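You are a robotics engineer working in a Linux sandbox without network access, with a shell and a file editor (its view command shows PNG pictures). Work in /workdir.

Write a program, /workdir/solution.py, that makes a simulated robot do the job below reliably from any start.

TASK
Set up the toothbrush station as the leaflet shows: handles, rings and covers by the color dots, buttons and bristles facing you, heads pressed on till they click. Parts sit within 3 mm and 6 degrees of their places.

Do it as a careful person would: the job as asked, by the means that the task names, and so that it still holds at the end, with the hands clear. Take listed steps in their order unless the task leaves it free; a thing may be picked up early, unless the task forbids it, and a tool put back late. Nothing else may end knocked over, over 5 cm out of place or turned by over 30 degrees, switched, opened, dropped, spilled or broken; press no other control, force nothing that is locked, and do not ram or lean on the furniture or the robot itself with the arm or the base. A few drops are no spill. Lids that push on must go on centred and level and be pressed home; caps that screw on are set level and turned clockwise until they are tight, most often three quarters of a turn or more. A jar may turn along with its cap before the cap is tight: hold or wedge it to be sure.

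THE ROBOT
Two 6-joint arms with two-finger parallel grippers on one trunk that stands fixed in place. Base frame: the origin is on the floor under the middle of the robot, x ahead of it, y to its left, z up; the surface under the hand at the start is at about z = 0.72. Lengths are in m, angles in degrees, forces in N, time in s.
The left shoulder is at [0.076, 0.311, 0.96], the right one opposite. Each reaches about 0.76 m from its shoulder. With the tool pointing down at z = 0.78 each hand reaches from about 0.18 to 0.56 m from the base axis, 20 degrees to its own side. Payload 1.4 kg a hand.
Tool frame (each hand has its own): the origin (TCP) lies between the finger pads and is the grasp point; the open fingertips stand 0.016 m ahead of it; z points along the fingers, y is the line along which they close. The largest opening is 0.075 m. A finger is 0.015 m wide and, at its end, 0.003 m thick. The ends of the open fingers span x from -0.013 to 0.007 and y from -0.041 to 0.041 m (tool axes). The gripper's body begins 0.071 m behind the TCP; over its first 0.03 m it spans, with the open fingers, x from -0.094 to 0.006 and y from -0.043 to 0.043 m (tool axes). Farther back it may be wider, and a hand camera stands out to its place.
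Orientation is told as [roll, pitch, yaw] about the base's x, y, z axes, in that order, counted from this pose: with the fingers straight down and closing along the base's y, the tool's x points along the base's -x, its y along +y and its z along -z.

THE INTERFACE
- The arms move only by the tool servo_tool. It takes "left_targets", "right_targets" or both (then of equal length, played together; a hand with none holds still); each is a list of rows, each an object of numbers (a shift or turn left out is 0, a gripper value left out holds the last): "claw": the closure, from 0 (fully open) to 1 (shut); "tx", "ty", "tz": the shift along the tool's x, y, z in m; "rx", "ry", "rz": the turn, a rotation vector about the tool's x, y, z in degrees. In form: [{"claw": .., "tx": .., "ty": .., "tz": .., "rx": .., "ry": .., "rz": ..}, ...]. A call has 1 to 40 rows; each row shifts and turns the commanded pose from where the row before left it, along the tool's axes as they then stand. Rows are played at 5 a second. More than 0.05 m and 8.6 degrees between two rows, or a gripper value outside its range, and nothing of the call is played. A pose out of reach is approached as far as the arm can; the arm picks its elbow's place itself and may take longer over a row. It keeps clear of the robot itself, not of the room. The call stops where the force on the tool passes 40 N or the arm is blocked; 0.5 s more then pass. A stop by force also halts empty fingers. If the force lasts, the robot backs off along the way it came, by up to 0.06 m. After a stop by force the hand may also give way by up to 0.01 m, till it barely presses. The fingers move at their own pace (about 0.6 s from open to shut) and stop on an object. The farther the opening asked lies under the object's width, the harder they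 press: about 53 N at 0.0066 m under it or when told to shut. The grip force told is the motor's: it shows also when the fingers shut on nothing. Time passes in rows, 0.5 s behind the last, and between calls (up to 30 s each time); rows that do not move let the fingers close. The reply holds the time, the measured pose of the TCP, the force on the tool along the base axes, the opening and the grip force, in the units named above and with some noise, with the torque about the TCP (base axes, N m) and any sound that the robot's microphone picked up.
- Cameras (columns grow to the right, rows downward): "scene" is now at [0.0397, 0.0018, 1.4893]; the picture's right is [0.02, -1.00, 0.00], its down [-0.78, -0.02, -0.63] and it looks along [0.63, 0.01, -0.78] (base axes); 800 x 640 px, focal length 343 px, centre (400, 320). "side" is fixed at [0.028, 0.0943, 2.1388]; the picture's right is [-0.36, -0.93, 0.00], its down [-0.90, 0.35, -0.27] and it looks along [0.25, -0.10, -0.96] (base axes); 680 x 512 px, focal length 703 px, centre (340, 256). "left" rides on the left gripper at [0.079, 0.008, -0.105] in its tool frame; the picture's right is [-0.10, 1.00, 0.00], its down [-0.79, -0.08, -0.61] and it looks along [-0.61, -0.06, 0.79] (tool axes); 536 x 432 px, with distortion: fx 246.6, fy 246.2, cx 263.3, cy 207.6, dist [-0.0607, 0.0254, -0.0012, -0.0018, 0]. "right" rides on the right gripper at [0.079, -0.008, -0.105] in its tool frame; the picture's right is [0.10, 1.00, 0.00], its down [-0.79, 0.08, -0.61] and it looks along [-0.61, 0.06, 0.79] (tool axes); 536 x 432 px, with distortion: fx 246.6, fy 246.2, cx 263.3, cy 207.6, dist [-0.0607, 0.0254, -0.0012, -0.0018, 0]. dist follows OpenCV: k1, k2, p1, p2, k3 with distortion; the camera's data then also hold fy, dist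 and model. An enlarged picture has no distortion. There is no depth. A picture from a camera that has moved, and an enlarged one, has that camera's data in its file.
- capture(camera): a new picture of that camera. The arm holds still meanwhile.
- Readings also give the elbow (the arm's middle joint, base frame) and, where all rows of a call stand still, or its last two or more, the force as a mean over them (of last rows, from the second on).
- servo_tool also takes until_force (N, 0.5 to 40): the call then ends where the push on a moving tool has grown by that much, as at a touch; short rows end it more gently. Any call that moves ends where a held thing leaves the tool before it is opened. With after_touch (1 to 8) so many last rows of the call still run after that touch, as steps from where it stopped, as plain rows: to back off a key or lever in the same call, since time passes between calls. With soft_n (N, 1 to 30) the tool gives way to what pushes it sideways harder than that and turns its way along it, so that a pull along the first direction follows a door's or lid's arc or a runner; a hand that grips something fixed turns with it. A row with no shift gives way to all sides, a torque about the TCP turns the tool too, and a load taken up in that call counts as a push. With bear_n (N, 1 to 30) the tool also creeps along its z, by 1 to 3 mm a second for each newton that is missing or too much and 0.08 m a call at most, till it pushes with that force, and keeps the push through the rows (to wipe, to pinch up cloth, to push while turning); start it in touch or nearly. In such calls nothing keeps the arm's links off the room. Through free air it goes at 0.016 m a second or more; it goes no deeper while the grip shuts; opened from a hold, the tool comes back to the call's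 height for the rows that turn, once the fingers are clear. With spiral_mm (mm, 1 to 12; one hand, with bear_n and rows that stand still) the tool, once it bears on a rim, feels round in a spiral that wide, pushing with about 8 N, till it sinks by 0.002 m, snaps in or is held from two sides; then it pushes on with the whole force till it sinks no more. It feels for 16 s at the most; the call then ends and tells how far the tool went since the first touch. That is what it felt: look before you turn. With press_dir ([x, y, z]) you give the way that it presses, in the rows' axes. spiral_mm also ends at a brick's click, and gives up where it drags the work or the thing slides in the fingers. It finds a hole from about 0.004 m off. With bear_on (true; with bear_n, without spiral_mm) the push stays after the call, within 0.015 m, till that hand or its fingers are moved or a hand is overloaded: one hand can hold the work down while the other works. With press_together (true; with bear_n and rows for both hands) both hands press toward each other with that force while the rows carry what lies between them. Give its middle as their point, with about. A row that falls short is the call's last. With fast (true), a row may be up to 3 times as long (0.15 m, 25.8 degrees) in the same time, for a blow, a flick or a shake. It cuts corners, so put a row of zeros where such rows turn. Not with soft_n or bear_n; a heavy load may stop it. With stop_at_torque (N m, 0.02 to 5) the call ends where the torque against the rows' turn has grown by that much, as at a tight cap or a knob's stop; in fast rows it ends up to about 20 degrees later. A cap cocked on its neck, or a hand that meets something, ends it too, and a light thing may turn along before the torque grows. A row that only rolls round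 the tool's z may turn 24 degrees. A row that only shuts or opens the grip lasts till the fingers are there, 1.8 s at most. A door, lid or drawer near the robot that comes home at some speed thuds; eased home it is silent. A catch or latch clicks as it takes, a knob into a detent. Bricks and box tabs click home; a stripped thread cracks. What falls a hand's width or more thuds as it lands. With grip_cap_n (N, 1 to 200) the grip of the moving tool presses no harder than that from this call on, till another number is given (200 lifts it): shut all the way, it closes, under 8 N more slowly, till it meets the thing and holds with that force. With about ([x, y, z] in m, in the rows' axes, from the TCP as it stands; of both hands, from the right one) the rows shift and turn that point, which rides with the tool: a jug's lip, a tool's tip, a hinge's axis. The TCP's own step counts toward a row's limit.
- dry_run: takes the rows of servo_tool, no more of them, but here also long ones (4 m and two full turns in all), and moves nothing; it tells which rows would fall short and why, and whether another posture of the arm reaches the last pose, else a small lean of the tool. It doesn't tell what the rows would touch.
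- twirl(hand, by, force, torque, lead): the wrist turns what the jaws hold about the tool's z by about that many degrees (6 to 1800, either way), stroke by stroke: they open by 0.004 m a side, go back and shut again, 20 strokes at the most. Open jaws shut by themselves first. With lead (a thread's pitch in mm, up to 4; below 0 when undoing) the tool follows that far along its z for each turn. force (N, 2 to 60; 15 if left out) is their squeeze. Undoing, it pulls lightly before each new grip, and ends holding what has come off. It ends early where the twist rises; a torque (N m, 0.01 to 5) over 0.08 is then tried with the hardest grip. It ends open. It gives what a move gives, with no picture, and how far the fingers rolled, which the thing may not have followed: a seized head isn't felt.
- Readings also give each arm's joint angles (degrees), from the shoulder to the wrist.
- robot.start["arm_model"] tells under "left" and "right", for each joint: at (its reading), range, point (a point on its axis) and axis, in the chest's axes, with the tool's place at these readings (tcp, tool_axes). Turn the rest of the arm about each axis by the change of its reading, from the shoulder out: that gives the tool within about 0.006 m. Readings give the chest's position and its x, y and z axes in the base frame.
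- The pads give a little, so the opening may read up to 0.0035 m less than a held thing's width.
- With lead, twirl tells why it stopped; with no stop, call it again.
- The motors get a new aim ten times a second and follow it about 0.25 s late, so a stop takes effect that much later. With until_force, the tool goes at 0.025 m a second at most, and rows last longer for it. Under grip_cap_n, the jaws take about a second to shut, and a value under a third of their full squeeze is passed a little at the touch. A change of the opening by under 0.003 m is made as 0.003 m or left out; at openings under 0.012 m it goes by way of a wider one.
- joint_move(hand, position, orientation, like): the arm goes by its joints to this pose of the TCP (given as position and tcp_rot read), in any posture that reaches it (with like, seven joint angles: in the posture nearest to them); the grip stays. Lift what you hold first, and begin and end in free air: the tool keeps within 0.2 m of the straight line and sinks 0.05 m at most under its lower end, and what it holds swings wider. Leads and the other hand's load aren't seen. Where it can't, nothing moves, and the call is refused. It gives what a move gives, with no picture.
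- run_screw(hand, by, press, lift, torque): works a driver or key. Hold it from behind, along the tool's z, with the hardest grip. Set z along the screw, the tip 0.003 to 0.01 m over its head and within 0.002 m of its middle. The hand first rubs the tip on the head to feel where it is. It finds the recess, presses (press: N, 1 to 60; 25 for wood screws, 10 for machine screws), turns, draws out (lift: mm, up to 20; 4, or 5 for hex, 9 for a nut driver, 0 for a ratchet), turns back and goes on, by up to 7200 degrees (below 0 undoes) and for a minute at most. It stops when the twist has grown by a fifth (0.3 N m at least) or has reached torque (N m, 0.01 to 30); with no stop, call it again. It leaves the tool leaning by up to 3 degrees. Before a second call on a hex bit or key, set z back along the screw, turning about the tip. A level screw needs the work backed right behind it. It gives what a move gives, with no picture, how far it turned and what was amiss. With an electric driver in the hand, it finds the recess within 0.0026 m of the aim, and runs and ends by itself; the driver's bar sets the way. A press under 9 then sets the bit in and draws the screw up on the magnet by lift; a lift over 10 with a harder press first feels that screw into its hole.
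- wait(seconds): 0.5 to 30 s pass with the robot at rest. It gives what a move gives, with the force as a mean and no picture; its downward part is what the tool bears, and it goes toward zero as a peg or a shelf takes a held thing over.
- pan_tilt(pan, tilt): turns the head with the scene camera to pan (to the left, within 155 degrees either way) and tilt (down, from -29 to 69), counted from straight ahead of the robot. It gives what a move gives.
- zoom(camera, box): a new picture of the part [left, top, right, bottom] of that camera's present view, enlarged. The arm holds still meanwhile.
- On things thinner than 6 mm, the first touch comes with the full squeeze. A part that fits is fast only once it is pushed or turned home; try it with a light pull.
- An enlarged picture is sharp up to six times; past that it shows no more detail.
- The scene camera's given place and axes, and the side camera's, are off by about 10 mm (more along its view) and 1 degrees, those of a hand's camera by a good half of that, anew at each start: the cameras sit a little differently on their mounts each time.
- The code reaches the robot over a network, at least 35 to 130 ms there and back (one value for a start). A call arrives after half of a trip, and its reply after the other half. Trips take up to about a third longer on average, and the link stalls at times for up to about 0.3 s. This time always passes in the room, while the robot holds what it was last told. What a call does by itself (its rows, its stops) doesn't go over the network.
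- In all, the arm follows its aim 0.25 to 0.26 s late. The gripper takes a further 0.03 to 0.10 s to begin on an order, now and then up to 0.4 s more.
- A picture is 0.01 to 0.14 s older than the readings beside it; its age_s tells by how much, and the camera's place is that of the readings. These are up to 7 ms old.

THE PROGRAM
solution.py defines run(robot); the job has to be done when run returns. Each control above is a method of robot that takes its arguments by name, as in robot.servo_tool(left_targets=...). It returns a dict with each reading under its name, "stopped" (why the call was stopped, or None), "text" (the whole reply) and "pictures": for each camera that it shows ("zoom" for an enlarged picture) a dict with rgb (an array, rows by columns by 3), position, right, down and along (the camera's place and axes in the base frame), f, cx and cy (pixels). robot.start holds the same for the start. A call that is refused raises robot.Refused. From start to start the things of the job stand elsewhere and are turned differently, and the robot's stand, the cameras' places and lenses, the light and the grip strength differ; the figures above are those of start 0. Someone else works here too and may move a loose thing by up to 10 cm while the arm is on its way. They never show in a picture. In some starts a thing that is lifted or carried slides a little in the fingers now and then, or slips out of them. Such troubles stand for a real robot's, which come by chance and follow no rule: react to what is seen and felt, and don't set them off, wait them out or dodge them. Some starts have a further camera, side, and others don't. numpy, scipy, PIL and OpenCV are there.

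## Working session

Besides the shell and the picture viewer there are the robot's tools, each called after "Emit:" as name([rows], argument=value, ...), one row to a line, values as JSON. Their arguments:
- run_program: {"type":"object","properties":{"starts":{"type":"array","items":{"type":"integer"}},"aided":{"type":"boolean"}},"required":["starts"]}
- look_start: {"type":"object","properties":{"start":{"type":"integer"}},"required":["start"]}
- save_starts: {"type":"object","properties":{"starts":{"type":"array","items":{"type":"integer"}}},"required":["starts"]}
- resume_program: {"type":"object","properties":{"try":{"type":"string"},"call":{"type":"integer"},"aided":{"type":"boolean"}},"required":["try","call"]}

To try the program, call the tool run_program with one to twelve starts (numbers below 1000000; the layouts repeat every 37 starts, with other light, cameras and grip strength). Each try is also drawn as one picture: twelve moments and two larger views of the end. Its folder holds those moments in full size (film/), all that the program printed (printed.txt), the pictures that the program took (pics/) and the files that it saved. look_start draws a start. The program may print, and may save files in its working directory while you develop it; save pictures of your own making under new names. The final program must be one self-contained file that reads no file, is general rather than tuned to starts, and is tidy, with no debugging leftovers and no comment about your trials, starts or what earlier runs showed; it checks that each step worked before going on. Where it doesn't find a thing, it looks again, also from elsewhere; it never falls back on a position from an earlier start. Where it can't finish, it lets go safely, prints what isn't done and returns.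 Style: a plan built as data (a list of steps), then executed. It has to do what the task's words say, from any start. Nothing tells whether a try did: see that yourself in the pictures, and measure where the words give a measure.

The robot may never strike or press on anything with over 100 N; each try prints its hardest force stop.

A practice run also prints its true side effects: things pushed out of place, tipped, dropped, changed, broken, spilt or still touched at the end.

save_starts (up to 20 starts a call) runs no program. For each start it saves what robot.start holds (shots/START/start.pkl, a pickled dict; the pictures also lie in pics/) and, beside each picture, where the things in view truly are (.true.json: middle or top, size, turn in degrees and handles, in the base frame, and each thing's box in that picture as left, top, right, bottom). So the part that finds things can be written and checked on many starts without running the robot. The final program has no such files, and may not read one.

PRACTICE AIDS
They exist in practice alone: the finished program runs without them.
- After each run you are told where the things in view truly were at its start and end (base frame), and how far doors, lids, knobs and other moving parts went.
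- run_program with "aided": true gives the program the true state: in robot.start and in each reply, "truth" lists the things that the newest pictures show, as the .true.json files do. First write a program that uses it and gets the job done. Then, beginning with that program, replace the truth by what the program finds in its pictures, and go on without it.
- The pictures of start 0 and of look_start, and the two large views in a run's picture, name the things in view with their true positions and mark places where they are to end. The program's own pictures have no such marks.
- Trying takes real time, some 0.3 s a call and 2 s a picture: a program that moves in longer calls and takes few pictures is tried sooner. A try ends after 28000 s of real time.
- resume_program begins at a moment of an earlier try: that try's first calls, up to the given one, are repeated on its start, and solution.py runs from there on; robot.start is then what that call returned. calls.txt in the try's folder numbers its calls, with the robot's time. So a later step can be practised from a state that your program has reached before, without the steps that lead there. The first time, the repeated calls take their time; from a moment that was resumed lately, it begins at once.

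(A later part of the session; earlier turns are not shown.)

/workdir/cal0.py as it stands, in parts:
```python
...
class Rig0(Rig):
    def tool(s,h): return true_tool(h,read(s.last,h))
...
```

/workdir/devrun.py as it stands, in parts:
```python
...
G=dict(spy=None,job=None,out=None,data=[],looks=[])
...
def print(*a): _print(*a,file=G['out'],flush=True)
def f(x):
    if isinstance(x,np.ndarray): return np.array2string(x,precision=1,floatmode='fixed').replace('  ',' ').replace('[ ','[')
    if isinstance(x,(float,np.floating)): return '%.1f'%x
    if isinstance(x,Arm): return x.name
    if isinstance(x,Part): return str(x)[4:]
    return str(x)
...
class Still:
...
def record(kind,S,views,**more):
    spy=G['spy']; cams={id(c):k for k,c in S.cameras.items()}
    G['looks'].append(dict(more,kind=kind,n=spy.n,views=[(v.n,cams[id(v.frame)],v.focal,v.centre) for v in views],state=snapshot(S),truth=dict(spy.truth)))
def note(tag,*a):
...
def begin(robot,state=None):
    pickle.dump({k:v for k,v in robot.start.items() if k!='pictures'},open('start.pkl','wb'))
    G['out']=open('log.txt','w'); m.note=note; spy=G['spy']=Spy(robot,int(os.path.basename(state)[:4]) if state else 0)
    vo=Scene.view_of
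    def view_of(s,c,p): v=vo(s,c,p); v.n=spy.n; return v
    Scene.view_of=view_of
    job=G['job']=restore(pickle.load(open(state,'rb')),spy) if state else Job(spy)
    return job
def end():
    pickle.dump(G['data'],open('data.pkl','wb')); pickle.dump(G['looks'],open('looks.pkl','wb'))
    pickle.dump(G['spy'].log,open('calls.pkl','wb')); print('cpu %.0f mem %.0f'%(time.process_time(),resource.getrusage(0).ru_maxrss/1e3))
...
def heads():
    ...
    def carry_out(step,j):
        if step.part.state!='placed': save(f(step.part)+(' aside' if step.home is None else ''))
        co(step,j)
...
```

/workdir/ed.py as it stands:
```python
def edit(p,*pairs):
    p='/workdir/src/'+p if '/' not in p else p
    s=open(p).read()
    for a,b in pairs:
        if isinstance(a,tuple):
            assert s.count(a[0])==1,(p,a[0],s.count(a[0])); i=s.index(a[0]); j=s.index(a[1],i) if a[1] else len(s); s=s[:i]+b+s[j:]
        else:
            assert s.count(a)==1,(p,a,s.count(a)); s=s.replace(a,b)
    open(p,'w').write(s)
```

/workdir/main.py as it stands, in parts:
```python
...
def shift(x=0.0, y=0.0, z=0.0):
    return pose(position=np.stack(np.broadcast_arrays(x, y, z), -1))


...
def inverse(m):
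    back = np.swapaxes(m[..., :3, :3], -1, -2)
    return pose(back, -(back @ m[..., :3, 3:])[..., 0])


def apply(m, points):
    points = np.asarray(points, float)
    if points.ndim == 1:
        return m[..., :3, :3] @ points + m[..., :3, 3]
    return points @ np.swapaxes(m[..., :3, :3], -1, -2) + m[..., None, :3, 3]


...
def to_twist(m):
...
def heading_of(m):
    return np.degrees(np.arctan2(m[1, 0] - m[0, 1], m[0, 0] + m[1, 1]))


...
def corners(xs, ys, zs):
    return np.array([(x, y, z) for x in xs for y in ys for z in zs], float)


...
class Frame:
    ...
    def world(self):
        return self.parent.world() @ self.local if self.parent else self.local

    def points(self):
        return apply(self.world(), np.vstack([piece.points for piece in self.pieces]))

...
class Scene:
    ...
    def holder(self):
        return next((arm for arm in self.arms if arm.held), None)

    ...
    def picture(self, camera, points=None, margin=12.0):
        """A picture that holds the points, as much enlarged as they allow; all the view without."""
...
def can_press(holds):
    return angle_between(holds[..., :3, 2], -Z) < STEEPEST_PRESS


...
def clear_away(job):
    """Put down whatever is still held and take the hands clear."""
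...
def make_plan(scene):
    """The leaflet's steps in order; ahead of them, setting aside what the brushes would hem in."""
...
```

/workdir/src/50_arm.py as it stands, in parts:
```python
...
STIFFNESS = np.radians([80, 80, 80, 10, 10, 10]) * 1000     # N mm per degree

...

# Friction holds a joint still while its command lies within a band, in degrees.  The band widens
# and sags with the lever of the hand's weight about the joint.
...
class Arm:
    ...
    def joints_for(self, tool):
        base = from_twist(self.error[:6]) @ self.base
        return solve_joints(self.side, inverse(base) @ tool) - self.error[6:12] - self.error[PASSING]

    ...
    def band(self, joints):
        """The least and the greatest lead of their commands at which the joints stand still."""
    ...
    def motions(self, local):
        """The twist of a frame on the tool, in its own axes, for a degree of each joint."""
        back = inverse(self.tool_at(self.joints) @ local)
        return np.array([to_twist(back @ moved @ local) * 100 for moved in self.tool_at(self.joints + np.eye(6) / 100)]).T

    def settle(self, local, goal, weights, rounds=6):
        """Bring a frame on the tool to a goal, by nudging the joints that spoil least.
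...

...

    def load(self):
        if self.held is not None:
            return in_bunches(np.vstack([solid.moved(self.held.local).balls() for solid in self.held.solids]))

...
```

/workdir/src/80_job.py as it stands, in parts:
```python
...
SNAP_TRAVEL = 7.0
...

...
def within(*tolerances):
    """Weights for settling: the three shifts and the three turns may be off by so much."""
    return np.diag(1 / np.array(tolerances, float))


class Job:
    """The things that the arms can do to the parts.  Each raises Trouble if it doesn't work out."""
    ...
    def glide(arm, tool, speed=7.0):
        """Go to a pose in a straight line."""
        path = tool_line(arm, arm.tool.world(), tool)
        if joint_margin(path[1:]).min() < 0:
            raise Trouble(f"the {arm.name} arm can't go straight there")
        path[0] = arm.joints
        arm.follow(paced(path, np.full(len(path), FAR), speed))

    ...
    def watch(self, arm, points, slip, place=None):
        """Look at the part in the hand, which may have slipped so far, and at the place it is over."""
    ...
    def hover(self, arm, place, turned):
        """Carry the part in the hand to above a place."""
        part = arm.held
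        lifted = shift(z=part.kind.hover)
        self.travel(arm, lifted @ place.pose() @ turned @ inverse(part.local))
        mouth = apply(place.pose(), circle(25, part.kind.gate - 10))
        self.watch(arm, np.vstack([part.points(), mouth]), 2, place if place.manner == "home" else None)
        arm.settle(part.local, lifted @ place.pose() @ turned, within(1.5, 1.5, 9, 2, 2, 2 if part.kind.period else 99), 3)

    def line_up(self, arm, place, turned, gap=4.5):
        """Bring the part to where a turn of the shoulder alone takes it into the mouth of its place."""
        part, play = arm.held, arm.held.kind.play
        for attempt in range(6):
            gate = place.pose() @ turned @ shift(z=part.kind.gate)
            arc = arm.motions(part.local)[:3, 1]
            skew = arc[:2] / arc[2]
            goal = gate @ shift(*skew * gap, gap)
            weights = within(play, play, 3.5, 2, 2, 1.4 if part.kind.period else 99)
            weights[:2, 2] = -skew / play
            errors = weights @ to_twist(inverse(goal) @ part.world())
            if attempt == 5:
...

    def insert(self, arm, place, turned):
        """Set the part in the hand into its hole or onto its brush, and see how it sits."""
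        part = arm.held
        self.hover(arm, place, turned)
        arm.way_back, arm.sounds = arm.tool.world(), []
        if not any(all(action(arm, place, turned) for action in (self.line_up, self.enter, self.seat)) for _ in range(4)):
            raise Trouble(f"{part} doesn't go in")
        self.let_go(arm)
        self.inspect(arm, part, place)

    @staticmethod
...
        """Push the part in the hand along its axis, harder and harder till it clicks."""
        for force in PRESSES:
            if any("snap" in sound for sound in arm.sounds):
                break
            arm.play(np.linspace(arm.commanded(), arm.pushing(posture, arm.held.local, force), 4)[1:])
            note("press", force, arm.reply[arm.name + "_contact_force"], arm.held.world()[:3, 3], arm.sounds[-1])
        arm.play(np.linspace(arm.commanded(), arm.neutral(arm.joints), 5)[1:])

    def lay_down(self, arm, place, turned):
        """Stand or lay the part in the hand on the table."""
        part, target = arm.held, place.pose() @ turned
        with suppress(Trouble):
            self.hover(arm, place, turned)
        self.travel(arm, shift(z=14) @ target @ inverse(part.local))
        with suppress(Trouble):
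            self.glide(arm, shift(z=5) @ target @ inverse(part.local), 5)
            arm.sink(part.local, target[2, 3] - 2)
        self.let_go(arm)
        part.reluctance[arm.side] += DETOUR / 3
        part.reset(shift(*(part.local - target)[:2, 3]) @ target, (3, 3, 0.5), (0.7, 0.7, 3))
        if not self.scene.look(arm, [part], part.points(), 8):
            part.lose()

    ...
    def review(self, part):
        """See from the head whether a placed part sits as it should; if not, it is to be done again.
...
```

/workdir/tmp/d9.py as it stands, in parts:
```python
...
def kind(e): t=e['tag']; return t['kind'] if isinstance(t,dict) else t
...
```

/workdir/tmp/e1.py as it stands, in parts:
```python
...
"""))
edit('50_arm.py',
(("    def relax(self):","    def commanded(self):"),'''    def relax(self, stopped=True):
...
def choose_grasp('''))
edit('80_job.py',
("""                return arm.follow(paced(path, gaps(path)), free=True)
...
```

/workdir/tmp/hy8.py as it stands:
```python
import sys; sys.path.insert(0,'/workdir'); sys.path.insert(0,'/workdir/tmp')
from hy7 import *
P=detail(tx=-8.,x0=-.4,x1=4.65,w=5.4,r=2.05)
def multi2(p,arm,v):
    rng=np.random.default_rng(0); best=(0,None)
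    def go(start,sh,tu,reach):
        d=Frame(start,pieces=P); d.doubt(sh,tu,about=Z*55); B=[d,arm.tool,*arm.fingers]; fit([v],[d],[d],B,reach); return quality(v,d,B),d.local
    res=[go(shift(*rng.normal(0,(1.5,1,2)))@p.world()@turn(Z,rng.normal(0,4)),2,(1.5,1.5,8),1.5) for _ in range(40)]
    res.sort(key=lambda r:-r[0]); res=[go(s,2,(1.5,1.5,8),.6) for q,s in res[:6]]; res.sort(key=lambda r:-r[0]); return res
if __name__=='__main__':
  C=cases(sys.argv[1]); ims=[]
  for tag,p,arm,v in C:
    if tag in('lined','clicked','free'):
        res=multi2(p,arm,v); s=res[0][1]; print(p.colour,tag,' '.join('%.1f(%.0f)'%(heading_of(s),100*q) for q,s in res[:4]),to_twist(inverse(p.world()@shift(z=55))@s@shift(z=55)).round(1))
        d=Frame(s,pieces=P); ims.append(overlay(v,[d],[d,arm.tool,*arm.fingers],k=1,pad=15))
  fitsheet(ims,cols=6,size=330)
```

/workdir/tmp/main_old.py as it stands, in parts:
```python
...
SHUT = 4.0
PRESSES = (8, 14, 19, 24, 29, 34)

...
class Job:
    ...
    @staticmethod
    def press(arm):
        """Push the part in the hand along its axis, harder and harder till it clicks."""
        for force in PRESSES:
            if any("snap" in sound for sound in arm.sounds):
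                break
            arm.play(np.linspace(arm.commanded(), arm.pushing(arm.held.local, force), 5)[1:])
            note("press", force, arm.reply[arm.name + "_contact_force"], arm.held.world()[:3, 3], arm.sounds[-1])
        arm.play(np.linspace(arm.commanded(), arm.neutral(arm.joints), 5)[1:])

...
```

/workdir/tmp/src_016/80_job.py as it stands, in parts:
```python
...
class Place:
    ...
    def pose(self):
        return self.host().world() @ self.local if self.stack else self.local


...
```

```bash
cd /workdir && python - <<'EOF'
from ed import edit
edit('50_arm.py',(("    def pushing(self","    def load(self)"),'''    def pushing(self, joints, local, force):
        """The command that makes a frame on the tool, in a posture, push along its own -z with a force."""
        lead = -(1 + HIDDEN_GIVE) * force * np.degrees(self.motions(local)[2]) / STIFFNESS
        low, high = self.band(joints)
        return joints + (low + high) / 2 + (high - low) / 2 * np.tanh(2 * lead) + lead

'''),
("# Friction holds a joint","HIDDEN_GIVE = 0.1       # what a joint yields beyond its reading, as a share of its command's lead\n\n# Friction holds a joint"))
edit('80_job.py',
("PRESSES = (8, 14, 19, 24, 29, 34)","PRESSES = (3, 7, 10, 13, 16, 19, 22, 26, 30, 34)"),
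(("        part, target = arm.held, place.pose() @ turned\n        if part.sort == \"ring\":","    def insert("),'''        part = arm.held
        target = place.pose() @ turned @ shift(z=SNAP_TRAVEL * (part.sort == "head"))
        if part.sort == "ring":
            return True
        with suppress(Trouble):
            self.glide(arm, shift(*(target - part.world())[:3, 3]) @ arm.tool.world(), 4)
            if part.sort == "cover":
                arm.settle(part.local, target, within(1, 1, 2, 3, 3, 99), 3)
        note("seated", part, to_twist(inverse(target) @ part.world()), arm.reply[arm.name + "_contact_force"])
        if part.world()[2, 3] - target[2, 3] > 7:
            self.glide(arm, place.pose() @ turned @ shift(z=part.kind.gate + 8) @ inverse(part.local), 5)
            self.watch(arm, part.points(), 3, place)
            return False
        if part.sort == "head" and abs(heading_of(turned)) < 7 and can_press(inverse(part.local)):
            self.press(arm, arm.joints_for(target @ inverse(part.local)))
        return True

'''),
("    def press(arm):","    def press(arm, posture):"),
("arm.pushing(arm.held.local, force), 5)[1:])","arm.pushing(posture, arm.held.local, force), 4)[1:])"))
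EOF
python build.py; cat > tmp/x_yaw.py <<'EOF'
import devrun,main as m
from devrun import *
def run(robot,state,centre=False):
    job=begin(robot,state); S=job.scene; m.rate_sides=lambda *a:0; m.would_be_hemmed_in=lambda *a:0
    plan=make_plan(S)
    steps=[s for s in plan if isinstance(s,Move) and s.part.sort=='head']
    def peek(tag,part,arm,cams=None):
        for c in cams or [arm.name]:
            v=S.picture(c,apply(part.world(),corners((-8,0),(-4,4),(55,65))),1); record('tuft',S,[v],tag=tag,part=S.parts.index(part),arm=S.arms.index(arm))
    def true(tag,part):
        h=part.home.stack[0]; S.picture('scene',h.points()); T=[t for t in G['spy'].last if 'handle' in t['name'] and part.colour in t['name']]
        R=[t for t in G['spy'].last if 'ring' in t['name'] and part.colour in t['name']]
        print('PEEK',tag,[(t['yaw']+90,t['tilt']) for t in T],[(np.array(t['centre'])*1e3-(437,30+S.dots[part.colour],865)).round().tolist() for t in R],f(to_twist(inverse(part.home.pose())@part.world())))
    def note2(tag,*a):
        note(tag,*a)
        if tag in('seated','press'): true(f'{tag} {a[0]} {a[-1] if tag=="press" else ""}',S.holder().held)
    m.note=note2
    lu=Job.line_up; insp=Job.inspect; appr=Job.approach
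    def line_up(s,arm,*a): r=lu(s,arm,*a); peek('lined',arm.held,arm); return r
    def inspect(s,arm,part,place): insp(s,arm,part,place); peek('free',part,arm)
    Job.line_up=line_up; Job.inspect=inspect; m.MOVES_PER_STEP=1
    try:
        for st in steps:
            print('=====',st.part); st.carry_out(job)
        clear_away(job)
        for st in steps: job.review(st.part.home.stack[0]); peek('scene',st.part,S.arms[0],['scene'])
        heads()
    except Exception: print(traceback.format_exc())
    finally: end()
EOF
```

```text
(no output)
```

Emit:
resume_program(try="019_start9", call=422, aided=true)

```text
start 9: the program ran to its end; ended at 744 s after 226 calls; force stops 0; side effects: none; picture: runs/023_start9/film.png
truly, at the start (base frame, m): blue toothbrush handle middle [0.4, -0.244, 0.745], turned -90.0 degrees; blue name ring middle [0.579, 0.21, 0.743], turned -90.0 degrees; blue bristle cover middle [0.58, -0.335, 0.747], turned -147.0 degrees; green toothbrush handle middle [0.401, 0.371, 0.745], turned -90.0 degrees; green name ring middle [0.579, -0.202, 0.743], turned -90.0 degrees; green bristle cover middle [0.517, 0.325, 0.747], turned -90.0 degrees; pink toothbrush handle middle [0.401, 0.306, 0.745], turned -90.0 degrees; pink name ring middle [0.579, -0.15, 0.743], turned -90.0 degrees; pink bristle cover middle [0.541, 0.379, 0.747], turned -90.0 degrees; yellow toothbrush handle middle [0.4, -0.311, 0.745], turned -90.0 degrees; yellow name ring middle [0.579, 0.262, 0.743], turned -90.0 degrees; yellow bristle cover middle [0.561, -0.252, 0.747], turned 162.0 degrees; small toothpaste tube middle [0.325, 0.22, 0.781], turned 130.0 degrees; purple floss case middle [0.529, 0.121, 0.757], turned 0.0 degrees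; red sand timer middle [0.584, -0.07, 0.767], turned 149.0 degrees; teal rinse cup middle [0.52, 0.052, 0.756], turned 70.0 degrees
truly, at the end (base frame, m): blue toothbrush handle middle [0.437, 0.123, 0.813], turned -89.0 degrees; blue name ring middle [0.437, 0.123, 0.865], turned -94.0 degrees; blue bristle cover middle [0.58, -0.335, 0.747], turned -147.0 degrees; green toothbrush handle middle [0.437, 0.061, 0.813], turned -90.0 degrees; green name ring middle [0.437, 0.06, 0.865], turned -59.0 degrees; green bristle cover middle [0.517, 0.325, 0.747], turned -90.0 degrees; pink toothbrush handle middle [0.437, -0.001, 0.813], turned -90.0 degrees; pink name ring middle [0.437, -0.001, 0.865], turned -48.0 degrees; pink bristle cover middle [0.541, 0.379, 0.747], turned -90.0 degrees; yellow toothbrush handle middle [0.437, -0.063, 0.813], turned -91.0 degrees; yellow name ring middle [0.437, -0.063, 0.865], turned -143.0 degrees; yellow bristle cover middle [0.561, -0.252, 0.747], turned 162.0 degrees; small toothpaste tube middle [0.325, 0.22, 0.781], turned 130.0 degrees; purple floss case middle [0.336, 0.558, 0.745], turned 43.0 degrees; red sand timer middle [0.584, -0.07, 0.767], turned 149.0 degrees; teal rinse cup middle [0.52, 0.052, 0.756], turned 70.0 degrees
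```

```bash
cd /workdir && grep "PEEK\|HEADS\|placed\|Error\|TROUBLE" runs/023_start9/log.txt | cut -c1-150; python tmp/hy8.py 023
```

```text
PEEK seated the blue head  [(1.0, 1)] [[3.0, -1.0, 0.0]] [2.9 -0.3 12.4 -0.2 0.3 0.4]
PEEK press 3  [(1.0, 0)] [[0.0, 1.0, 0.0]] [-2.0 0.8 5.6 0.2 1.0 0.1]
PEEK press 7  [(1.0, 0)] [[0.0, 0.0, 0.0]] [-1.3 0.8 3.4 0.2 0.8 0.1]
PEEK press 10  [(1.0, 0)] [[0.0, 0.0, 0.0]] [-2.1 1.0 2.2 0.2 0.9 0.0]
PEEK press 13  [(1.0, 0)] [[0.0, 0.0, 0.0]] [-3.2 1.3 1.5 0.4 1.2 -0.0]
PEEK press 16 snap [(1.0, 1)] [[-1.0, 1.0, 0.0]] [-6.0 2.7 -2.8 0.7 1.6 0.0]
 473   574s placed blue head [-0.3 0.0 -0.7 -0.1 0.2 3.5]
PEEK seated the yellow head  [(-1.0, 1)] [[3.0, 2.0, 0.0]] [2.1 2.7 12.1 -0.4 0.7 -0.6]
PEEK press 3  [(-1.0, 0)] [[1.0, 0.0, 0.0]] [-0.5 0.3 4.6 -0.4 0.8 -0.6]
PEEK press 7  [(-1.0, 0)] [[1.0, 0.0, 0.0]] [-1.1 -0.6 3.0 -0.4 0.6 -0.4]
PEEK press 10  [(-1.0, 0)] [[0.0, 0.0, 0.0]] [-1.7 0.0 2.0 -0.4 0.7 -0.4]
PEEK press 13 snap [(-1.0, 1)] [[-1.0, -1.0, 0.0]] [-4.0 -2.6 -1.8 -0.7 1.2 -0.5]
 524   625s placed yellow head [-0.0 0.1 -0.7 -0.6 1.0 -3.3]
PEEK seated the green head  [(0.0, 1)] [[2.0, -2.0, 0.0]] [1.6 -1.2 9.7 0.3 0.2 -1.3]
PEEK press 3  [(0.0, 0)] [[1.0, -1.0, 0.0]] [-1.3 0.4 5.8 0.5 0.4 -1.1]
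PEEK press 7  [(0.0, 0)] [[0.0, -1.0, 0.0]] [-2.5 0.3 4.8 0.5 0.5 -1.2]
PEEK press 10  [(0.0, 0)] [[0.0, 0.0, 0.0]] [-3.0 0.9 3.8 0.6 0.6 -1.1]
PEEK press 13 snap [(0.0, 0)] [[0.0, -1.0, 0.0]] [-3.6 1.4 -1.1 0.7 1.1 -1.1]
 578   679s placed green head [-0.5 0.1 0.2 0.3 1.7 -0.2]
PEEK seated the pink head  [(0.0, 1)] [[2.0, 1.0, 0.0]] [2.9 1.7 10.6 0.2 0.2 -0.5]
PEEK press 3  [(0.0, 0)] [[0.0, 0.0, 0.0]] [-0.8 0.4 4.2 -0.2 0.6 -0.4]
PEEK press 7  [(0.0, 0)] [[0.0, -1.0, 0.0]] [-1.7 -0.0 2.4 -0.2 0.7 -0.3]
PEEK press 10  [(0.0, 0)] [[-1.0, -1.0, 0.0]] [-2.6 -1.0 -0.2 -0.3 1.0 -0.3]
PEEK press 13 snap [(0.0, 0)] [[-1.0, -1.0, 0.0]] [-3.6 -0.8 -2.8 -0.3 1.0 -0.2]
 633   736s placed pink head [-0.0 -0.0 0.1 -0.3 0.6 0.5]
HEADS blue ? (handle 1.0; believed 5 1); yellow ? (handle -1.0; believed -4 -1); pink ? (handle 0.0; believed 0 -0); green ? (handle 0.0; believed 0 0
blue lined 0.8(80) 3.9(78) 3.7(77) 3.3(76) [-0.6  0.3 -0.1 -0.1 -0.6  0. ]
blue free 3.1(85) 3.1(85) 3.1(84) 3.0(84) [ 0.5 -0.1 -1.2  0.3  1.  -1.2]
yellow lined -1.3(79) -1.3(79) -1.9(77) -1.9(77) [-0.5 -0.5  0.2  0.2 -0.8 -0.7]
yellow free -2.1(75) -2.0(75) -2.2(75) -2.0(74) [ 1.1  0.7 -0.8 -0.8  1.2  1.5]
green lined 0.8(83) -3.1(77) -3.1(77) -3.1(73) [ 1.2  0.3 -0.6 -0.1  0.3  1.4]
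green free 0.8(86) 0.8(86) 0.8(81) 0.6(72) [ 1.2 -0.1  0.1  0.3  2.1  0.6]
pink lined 0.6(81) 1.1(80) 0.7(64) 2.3(61) [ 0.4 -0.3 -0.4 -0.1  1.   0.6]
pink free 0.8(82) 0.8(82) 0.8(81) 1.1(67) [ 0.9  0.2 -0.2 -0.2  1.1 -0.1]
```

```bash
cd /workdir && ls && wc -l src/*.py && cat build.py && cat solution.py && cat devrun.py && df -h /workdir | tail -1
```

```text
__pycache__
build.py
cal0.py
dev.py
devrun.py
dv.py
ed.py
kin.py
lg.py
lk.py
main.py
pics
rec.py
rp.py
runs
shots
sm.py
solution.py
src
start0
tmp
tools.py
vis.py
   162 src/10_geometry.py
   106 src/20_pieces.py
    78 src/25_solids.py
   115 src/30_shapes.py
    90 src/32_kinds.py
    51 src/35_colour.py
   223 src/40_fitting.py
    98 src/45_seeking.py
   275 src/50_arm.py
    85 src/55_routes.py
   348 src/60_scene.py
   254 src/70_grasps.py
   427 src/80_job.py
   115 src/90_plan.py
  2427 total
"""dev: joins src/*.py into main.py"""
import glob
open('/workdir/main.py','w').write(''.join(open(f).read() for f in sorted(glob.glob('/workdir/src/*.py'))).rstrip()+'\n')
import sys; sys.path.insert(0,'/workdir'); sys.path.insert(0,'/workdir/tmp')
import x_yaw
def run(robot):
    x_yaw.run(robot,'/workdir/runs/019_start9/states/0422.pkl')
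"""dev: logging around main.py"""
import re,sys,os,time,pickle,traceback,resource; sys.path.insert(0,'/workdir')
import importlib.util
def _load(path):
    spec=importlib.util.spec_from_file_location('main',path); mod=importlib.util.module_from_spec(spec); sys.modules['main']=mod; spec.loader.exec_module(mod); return mod
import main as m
from main import *
np.set_printoptions(suppress=True,linewidth=220,precision=1)
class Spy:
    def __init__(s,robot,n=0): s.robot=robot; s.start=robot.start; s.Refused=robot.Refused; s.n=n; s.t=0; s.truth={}; s.log=[]; s.pics={}
    def __getattr__(s,name):
        if name.startswith('__'): raise AttributeError(name)
        f=getattr(s.robot,name)
        def call(**kw):
            try: r=f(**kw)
            except s.Refused as e: s.n+=1; print(f'{s.n:4d} {s.t:5.0f}s REFUSED',name,str(e)[:200]); raise
            s.n+=1; s.t=r.get('time_s',s.t)
            s.last=r.pop('truth',[]) or []
            for t in s.last: s.truth[t['name']]=dict(t,n=s.n)
            if name=='zoom':
                os.makedirs('raw',exist_ok=True); cv2.imwrite(f'raw/{s.n:04d}.jpg',r['pictures']['zoom']['rgb'][...,::-1],[cv2.IMWRITE_JPEG_QUALITY,95,cv2.IMWRITE_JPEG_SAMPLING_FACTOR,cv2.IMWRITE_JPEG_SAMPLING_FACTOR_444])
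            if r.get('heard') or r.get('stopped'): print(f'{s.n:4d} {s.t:5.0f}s EVENT heard:',r.get('heard'),'stopped:',r.get('stopped'),'widths',r.get('left_grip_width'),r.get('right_grip_width'))
            odd=[k for k in r if not re.match(r'(left|right)_|time_s|chest|head pan|stopped|text|pictures|heard|truth|taken|\d\.\d\d times|(left|right) joints allow',k)]
            if odd: print(f'{s.n:4d} {s.t:5.0f}s EVENT odd:',[(k,r[k]) for k in odd])
            s.log.append((s.n,name,{k:v for k,v in kw.items() if 'targets' not in k},{k:v for k,v in r.items() if k not in('pictures','text')}))
            return r
        return call
G=dict(spy=None,job=None,out=None,data=[],looks=[])
_print=print
def print(*a): _print(*a,file=G['out'],flush=True)
def f(x):
    if isinstance(x,np.ndarray): return np.array2string(x,precision=1,floatmode='fixed').replace('  ',' ').replace('[ ','[')
    if isinstance(x,(float,np.floating)): return '%.1f'%x
    if isinstance(x,Arm): return x.name
    if isinstance(x,Part): return str(x)[4:]
    return str(x)
def nm(b,S=None):
    S=S or G['job'].scene
    return f(b) if isinstance(b,Part) else 'st' if b is S.station else 'mat' if b is S.mat else 'tool' if any(b is a.tool for a in S.arms) else '?'
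ARM=('error','covariance','lag','pulse_lag','command','joints','opening','reading','way_back')
def snapshot(S):
    holders=[None]+[a.tool for a in S.arms]+S.parts
    return pickle.loads(pickle.dumps(dict(base=S.base,head=S.head.local,leaflet=S.leaflet.local,dots=S.dots,gains=S.gains,stands=[(x.local,x.solids[0].__dict__) for x in S.stands],
        lenses={k:{**{a:b for a,b in v.items() if a!='rgb'},'shape':v['rgb'].shape} for k,v in S.lenses.items()},
        arms=[dict({k:getattr(a,k) for k in ARM},camera=a.camera.local,held=S.parts.index(a.held) if a.held else None,reply={k:v for k,v in a.reply.items() if k not in('pictures','text')}) for a in S.arms],
        parts=[(p.colour,p.state,p.touched,[h is p.parent for h in holders].index(True),p.local,p.covariance) for p in S.parts])))
class Still:
    Refused=KeyError
    def __init__(s,start): s.start=start
    def capture(s,camera): return {'pictures':{camera:s.start['pictures'][camera]}}
def restore(d,robot=None):
    job=Job(Still(pickle.load(open('/workdir/shots/0/start.pkl','rb')))); S=job.scene; S.robot=robot
    S.head.local,S.leaflet.local,S.dots,S.gains=d['head'],d['leaflet'],d['dots'],d['gains']; S.stands=[Frame(l,solids=[Solid(**x)]) for l,x in d['stands']]
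    S.lenses={k:dict(v,rgb=np.zeros(v['shape'],np.uint8)) for k,v in d['lenses'].items()}
    holders=[None]+[a.tool for a in S.arms]+S.parts
    for p,(c,st,t,par,l,cov) in zip(S.parts,d['parts']): p.colour,p.state,p.touched,p.parent,p.local,p.covariance=c,st,t,holders[par],l,cov
    for a,x in zip(S.arms,d['arms']):
        for k in ARM: setattr(a,k,x[k])
        a.camera.local,a.held,a.reply,a.robot=x['camera'],None if x['held'] is None else S.parts[x['held']],x['reply'],robot
    for a in S.arms:
        if a.held: a.held.flatten(a.held.local[1,:3],a.reply[a.name+'_finger_force'])
    S.stand_at(d['base']); return job
def record(kind,S,views,**more):
    spy=G['spy']; cams={id(c):k for k,c in S.cameras.items()}
    G['looks'].append(dict(more,kind=kind,n=spy.n,views=[(v.n,cams[id(v.frame)],v.focal,v.centre) for v in views],state=snapshot(S),truth=dict(spy.truth)))
def note(tag,*a):
    spy=G['spy']; head=f'{spy.n:4d} {spy.t:5.0f}s'
    if not isinstance(tag,str): return
    if tag=='looking':
        S,arm,views,parts,marks,reach=a; record('look',S,views,arm=S.arms.index(arm),parts=[S.parts.index(p) for p in parts],marks=[S.parts.index(p) for p in marks],reach=reach)
    elif tag=='look':
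        views,targets,bodies,shares,free,before=a
        txt=' '.join(f'{nm(b)} {s:.2f}/{l:.0f}' for b,(s,l) in shares.items() if l>15 or b in free)
        txt+=' | '+' '.join(f'{nm(fr)} {f(to_twist(inverse(b[0])@fr.local))}' for fr,b in zip(free,before))
        print(head,'  look',txt)
    elif tag=='survey':
        S,views,gone,missing=a
        if missing:
            record('survey',S,views,missing=[S.parts.index(p) for p in missing])
            if len(missing)<15: print(head,'SURVEY','; '.join(f(p)+(f' gone from {apply((gone[p][0].world() if gone[p][0] else np.eye(4))@gone[p][1],Z*p.kind.height/2).round()}' if p in gone else '')+(f' at {p.middle().round()} tilt {angle_between(p.local[:3,2],Z):.0f}' if p.state!='unseen' else ' UNSEEN') for p in missing))
    elif tag=='settle': print(head,'    settle',f(a[0]),np.round(a[1],2).tolist())
    elif tag=='camera': print(head,'camera',a[0].name,f(to_twist(inverse(a[0].camera.local)@MOUNT(a[0]))),[round(float(s),2) for d in a[1] for s,_ in d.values()])
    elif tag=='parts':
        print(head,'base',f(to_twist(inverse(a[0].base))),'parts','; '.join(f'{f(p)} '+(f'{p.middle().round().astype(int).tolist()}'+(f' tilt {angle_between(p.local[:3,2],Z):.0f}' if p.local[2,2]<.99 else '') if p.state!='unseen' else 'UNSEEN') for p in a[0].parts if not p.kind.stand or p.state=='unseen'))
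    elif tag=='grasp':
        p,g,b=a; h=g.hold
        print(head,'GRASP',f(p),'NONE' if h is None else g.arm.name+' cost %.1f pitch %.0f side %.0f z %.0f open %.0f'%(g.cost,pitch_of(h),np.degrees(np.arctan2(-h[0,1],h[1,1])),h[2,3],g.opening),f'BLOCKED by {b}' if b else '','cpu %.0f'%time.process_time())
    elif tag=='data': G['data'].append((spy.n,a[0],a[1].name,a[1].held and a[1].held.sort,a[1].held and a[1].held.local,a[1].joints.copy(),*a[2:]))
    elif tag=='trouble': print(head,'TROUBLE',a[0],'' if isinstance(a[0],Trouble) else traceback.format_exc())
    elif tag=='placed': print(head,tag,*[f(x) for x in a]); truth(a[0])
    else: print(head,tag,*[f(x) for x in a])
def MOUNT(arm):
    s=G['spy'].start; return inverse(tool_reading(s,arm.name))@camera_pose(s['pictures'][arm.name]) if arm.name in s.get('pictures',{}) else arm.camera.local
def save(label=''):
    job,spy=G['job'],G['spy']; os.makedirs('states',exist_ok=True)
    pickle.dump(snapshot(job.scene),open(f'states/{spy.n:04d}.pkl','wb')); print(f'{spy.n:4d} {spy.t:5.0f}s == saved',label)
def begin(robot,state=None):
    pickle.dump({k:v for k,v in robot.start.items() if k!='pictures'},open('start.pkl','wb'))
    G['out']=open('log.txt','w'); m.note=note; spy=G['spy']=Spy(robot,int(os.path.basename(state)[:4]) if state else 0)
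    vo=Scene.view_of
    def view_of(s,c,p): v=vo(s,c,p); v.n=spy.n; return v
    Scene.view_of=view_of
    job=G['job']=restore(pickle.load(open(state,'rb')),spy) if state else Job(spy)
    return job
def end():
    pickle.dump(G['data'],open('data.pkl','wb')); pickle.dump(G['looks'],open('looks.pkl','wb'))
    pickle.dump(G['spy'].log,open('calls.pkl','wb')); print('cpu %.0f mem %.0f'%(time.process_time(),resource.getrusage(0).ru_maxrss/1e3))
def truth(part):
    for t in G['spy'].last+[t for t in G['spy'].truth.values() if t['n']>G['spy'].n-2 and t['n']<G['spy'].n]:
        n=t['name']
        if (part.sort=='head' and 'brush head' in n or part.sort!='head' and part.sort in n and (part.colour or '') in n) and norm(np.array(t['centre'])*1e3-apply(inverse(G['job'].scene.base),part.middle()))<45: print('      truth',n,t['centre'],t['yaw'],t['tilt']); break
def heads():
    S=G['job'].scene; spy=G['spy']; out=[]
    if not spy.truth: return
    for p in S.parts:
        if p.sort=='head' and p.state=='placed':
            S.picture('scene',p.points(),2); c=apply(inverse(S.base),p.middle())
            L=[t for t in spy.last if 'brush head' in t['name'] and norm(np.array(t['centre'])*1e3-c)<30]; H=[t for t in spy.last if 'handle' in t['name'] and p.colour in t['name']]
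            out.append(f"{p.colour} {L[0]['yaw']+90 if L else '?'} (handle {H[0]['yaw']+90 if H else '?'}; believed {heading_of(p.world()):.0f} {heading_of(p.parent.world()):.0f})")
    print('HEADS','; '.join(out))
def final():
    S=G['job'].scene; spy=G['spy']; T={}
    if not spy.truth: return
    for y in BRUSH_PLACES:
        S.picture('scene',np.array([[BRUSH_ROW,y,135.]]))
        for t in spy.last: T[t['name'],round(t['centre'][1]*20) if 'head' in t['name'] and 'brush head' in t['name'] else 0]=t
    S.picture('scene',S.station.points())
    for t in spy.last: T.setdefault((t['name'],0),t) if 'brush head' not in t['name'] else 0
    print('FINAL','; '.join(f"{n.split()[0]} {n.split()[-1]} z{t['centre'][2]*1e3:.0f} y{t['yaw']+90:.0f} t{t['tilt']}" for (n,_),t in sorted(T.items(),key=lambda kv:kv[0][0].split()[-1])))
def whole(robot,state=None):
    """main.run with logging; with a state it goes on from there"""
    job=begin(robot,state); m.Job=lambda r:job
    if state: job.prepare=lambda:None
    co,cc=Move.carry_out,Check.carry_out
    def carry_out(step,j):
        if step.part.state!='placed': save(f(step.part)+(' aside' if step.home is None else ''))
        co(step,j)
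    def check(step,j):
        save('check'); cc(step,j)
        if [p for p in j.scene.parts if p.sort=='head' and p.state=='placed'] and not [p for p in j.scene.parts if p.sort=='cover' and p.touched]: heads()
    Move.carry_out=carry_out; Check.carry_out=check; m.print=lambda t: None if t.startswith('Working') else _print(t)
    try: m.run(G['spy']); final()
    except Exception: print(traceback.format_exc()); _print('CRASH',traceback.format_exc()[-400:])
    finally: end()
/dev/vda        252G  7.3G   74G   9% /
```

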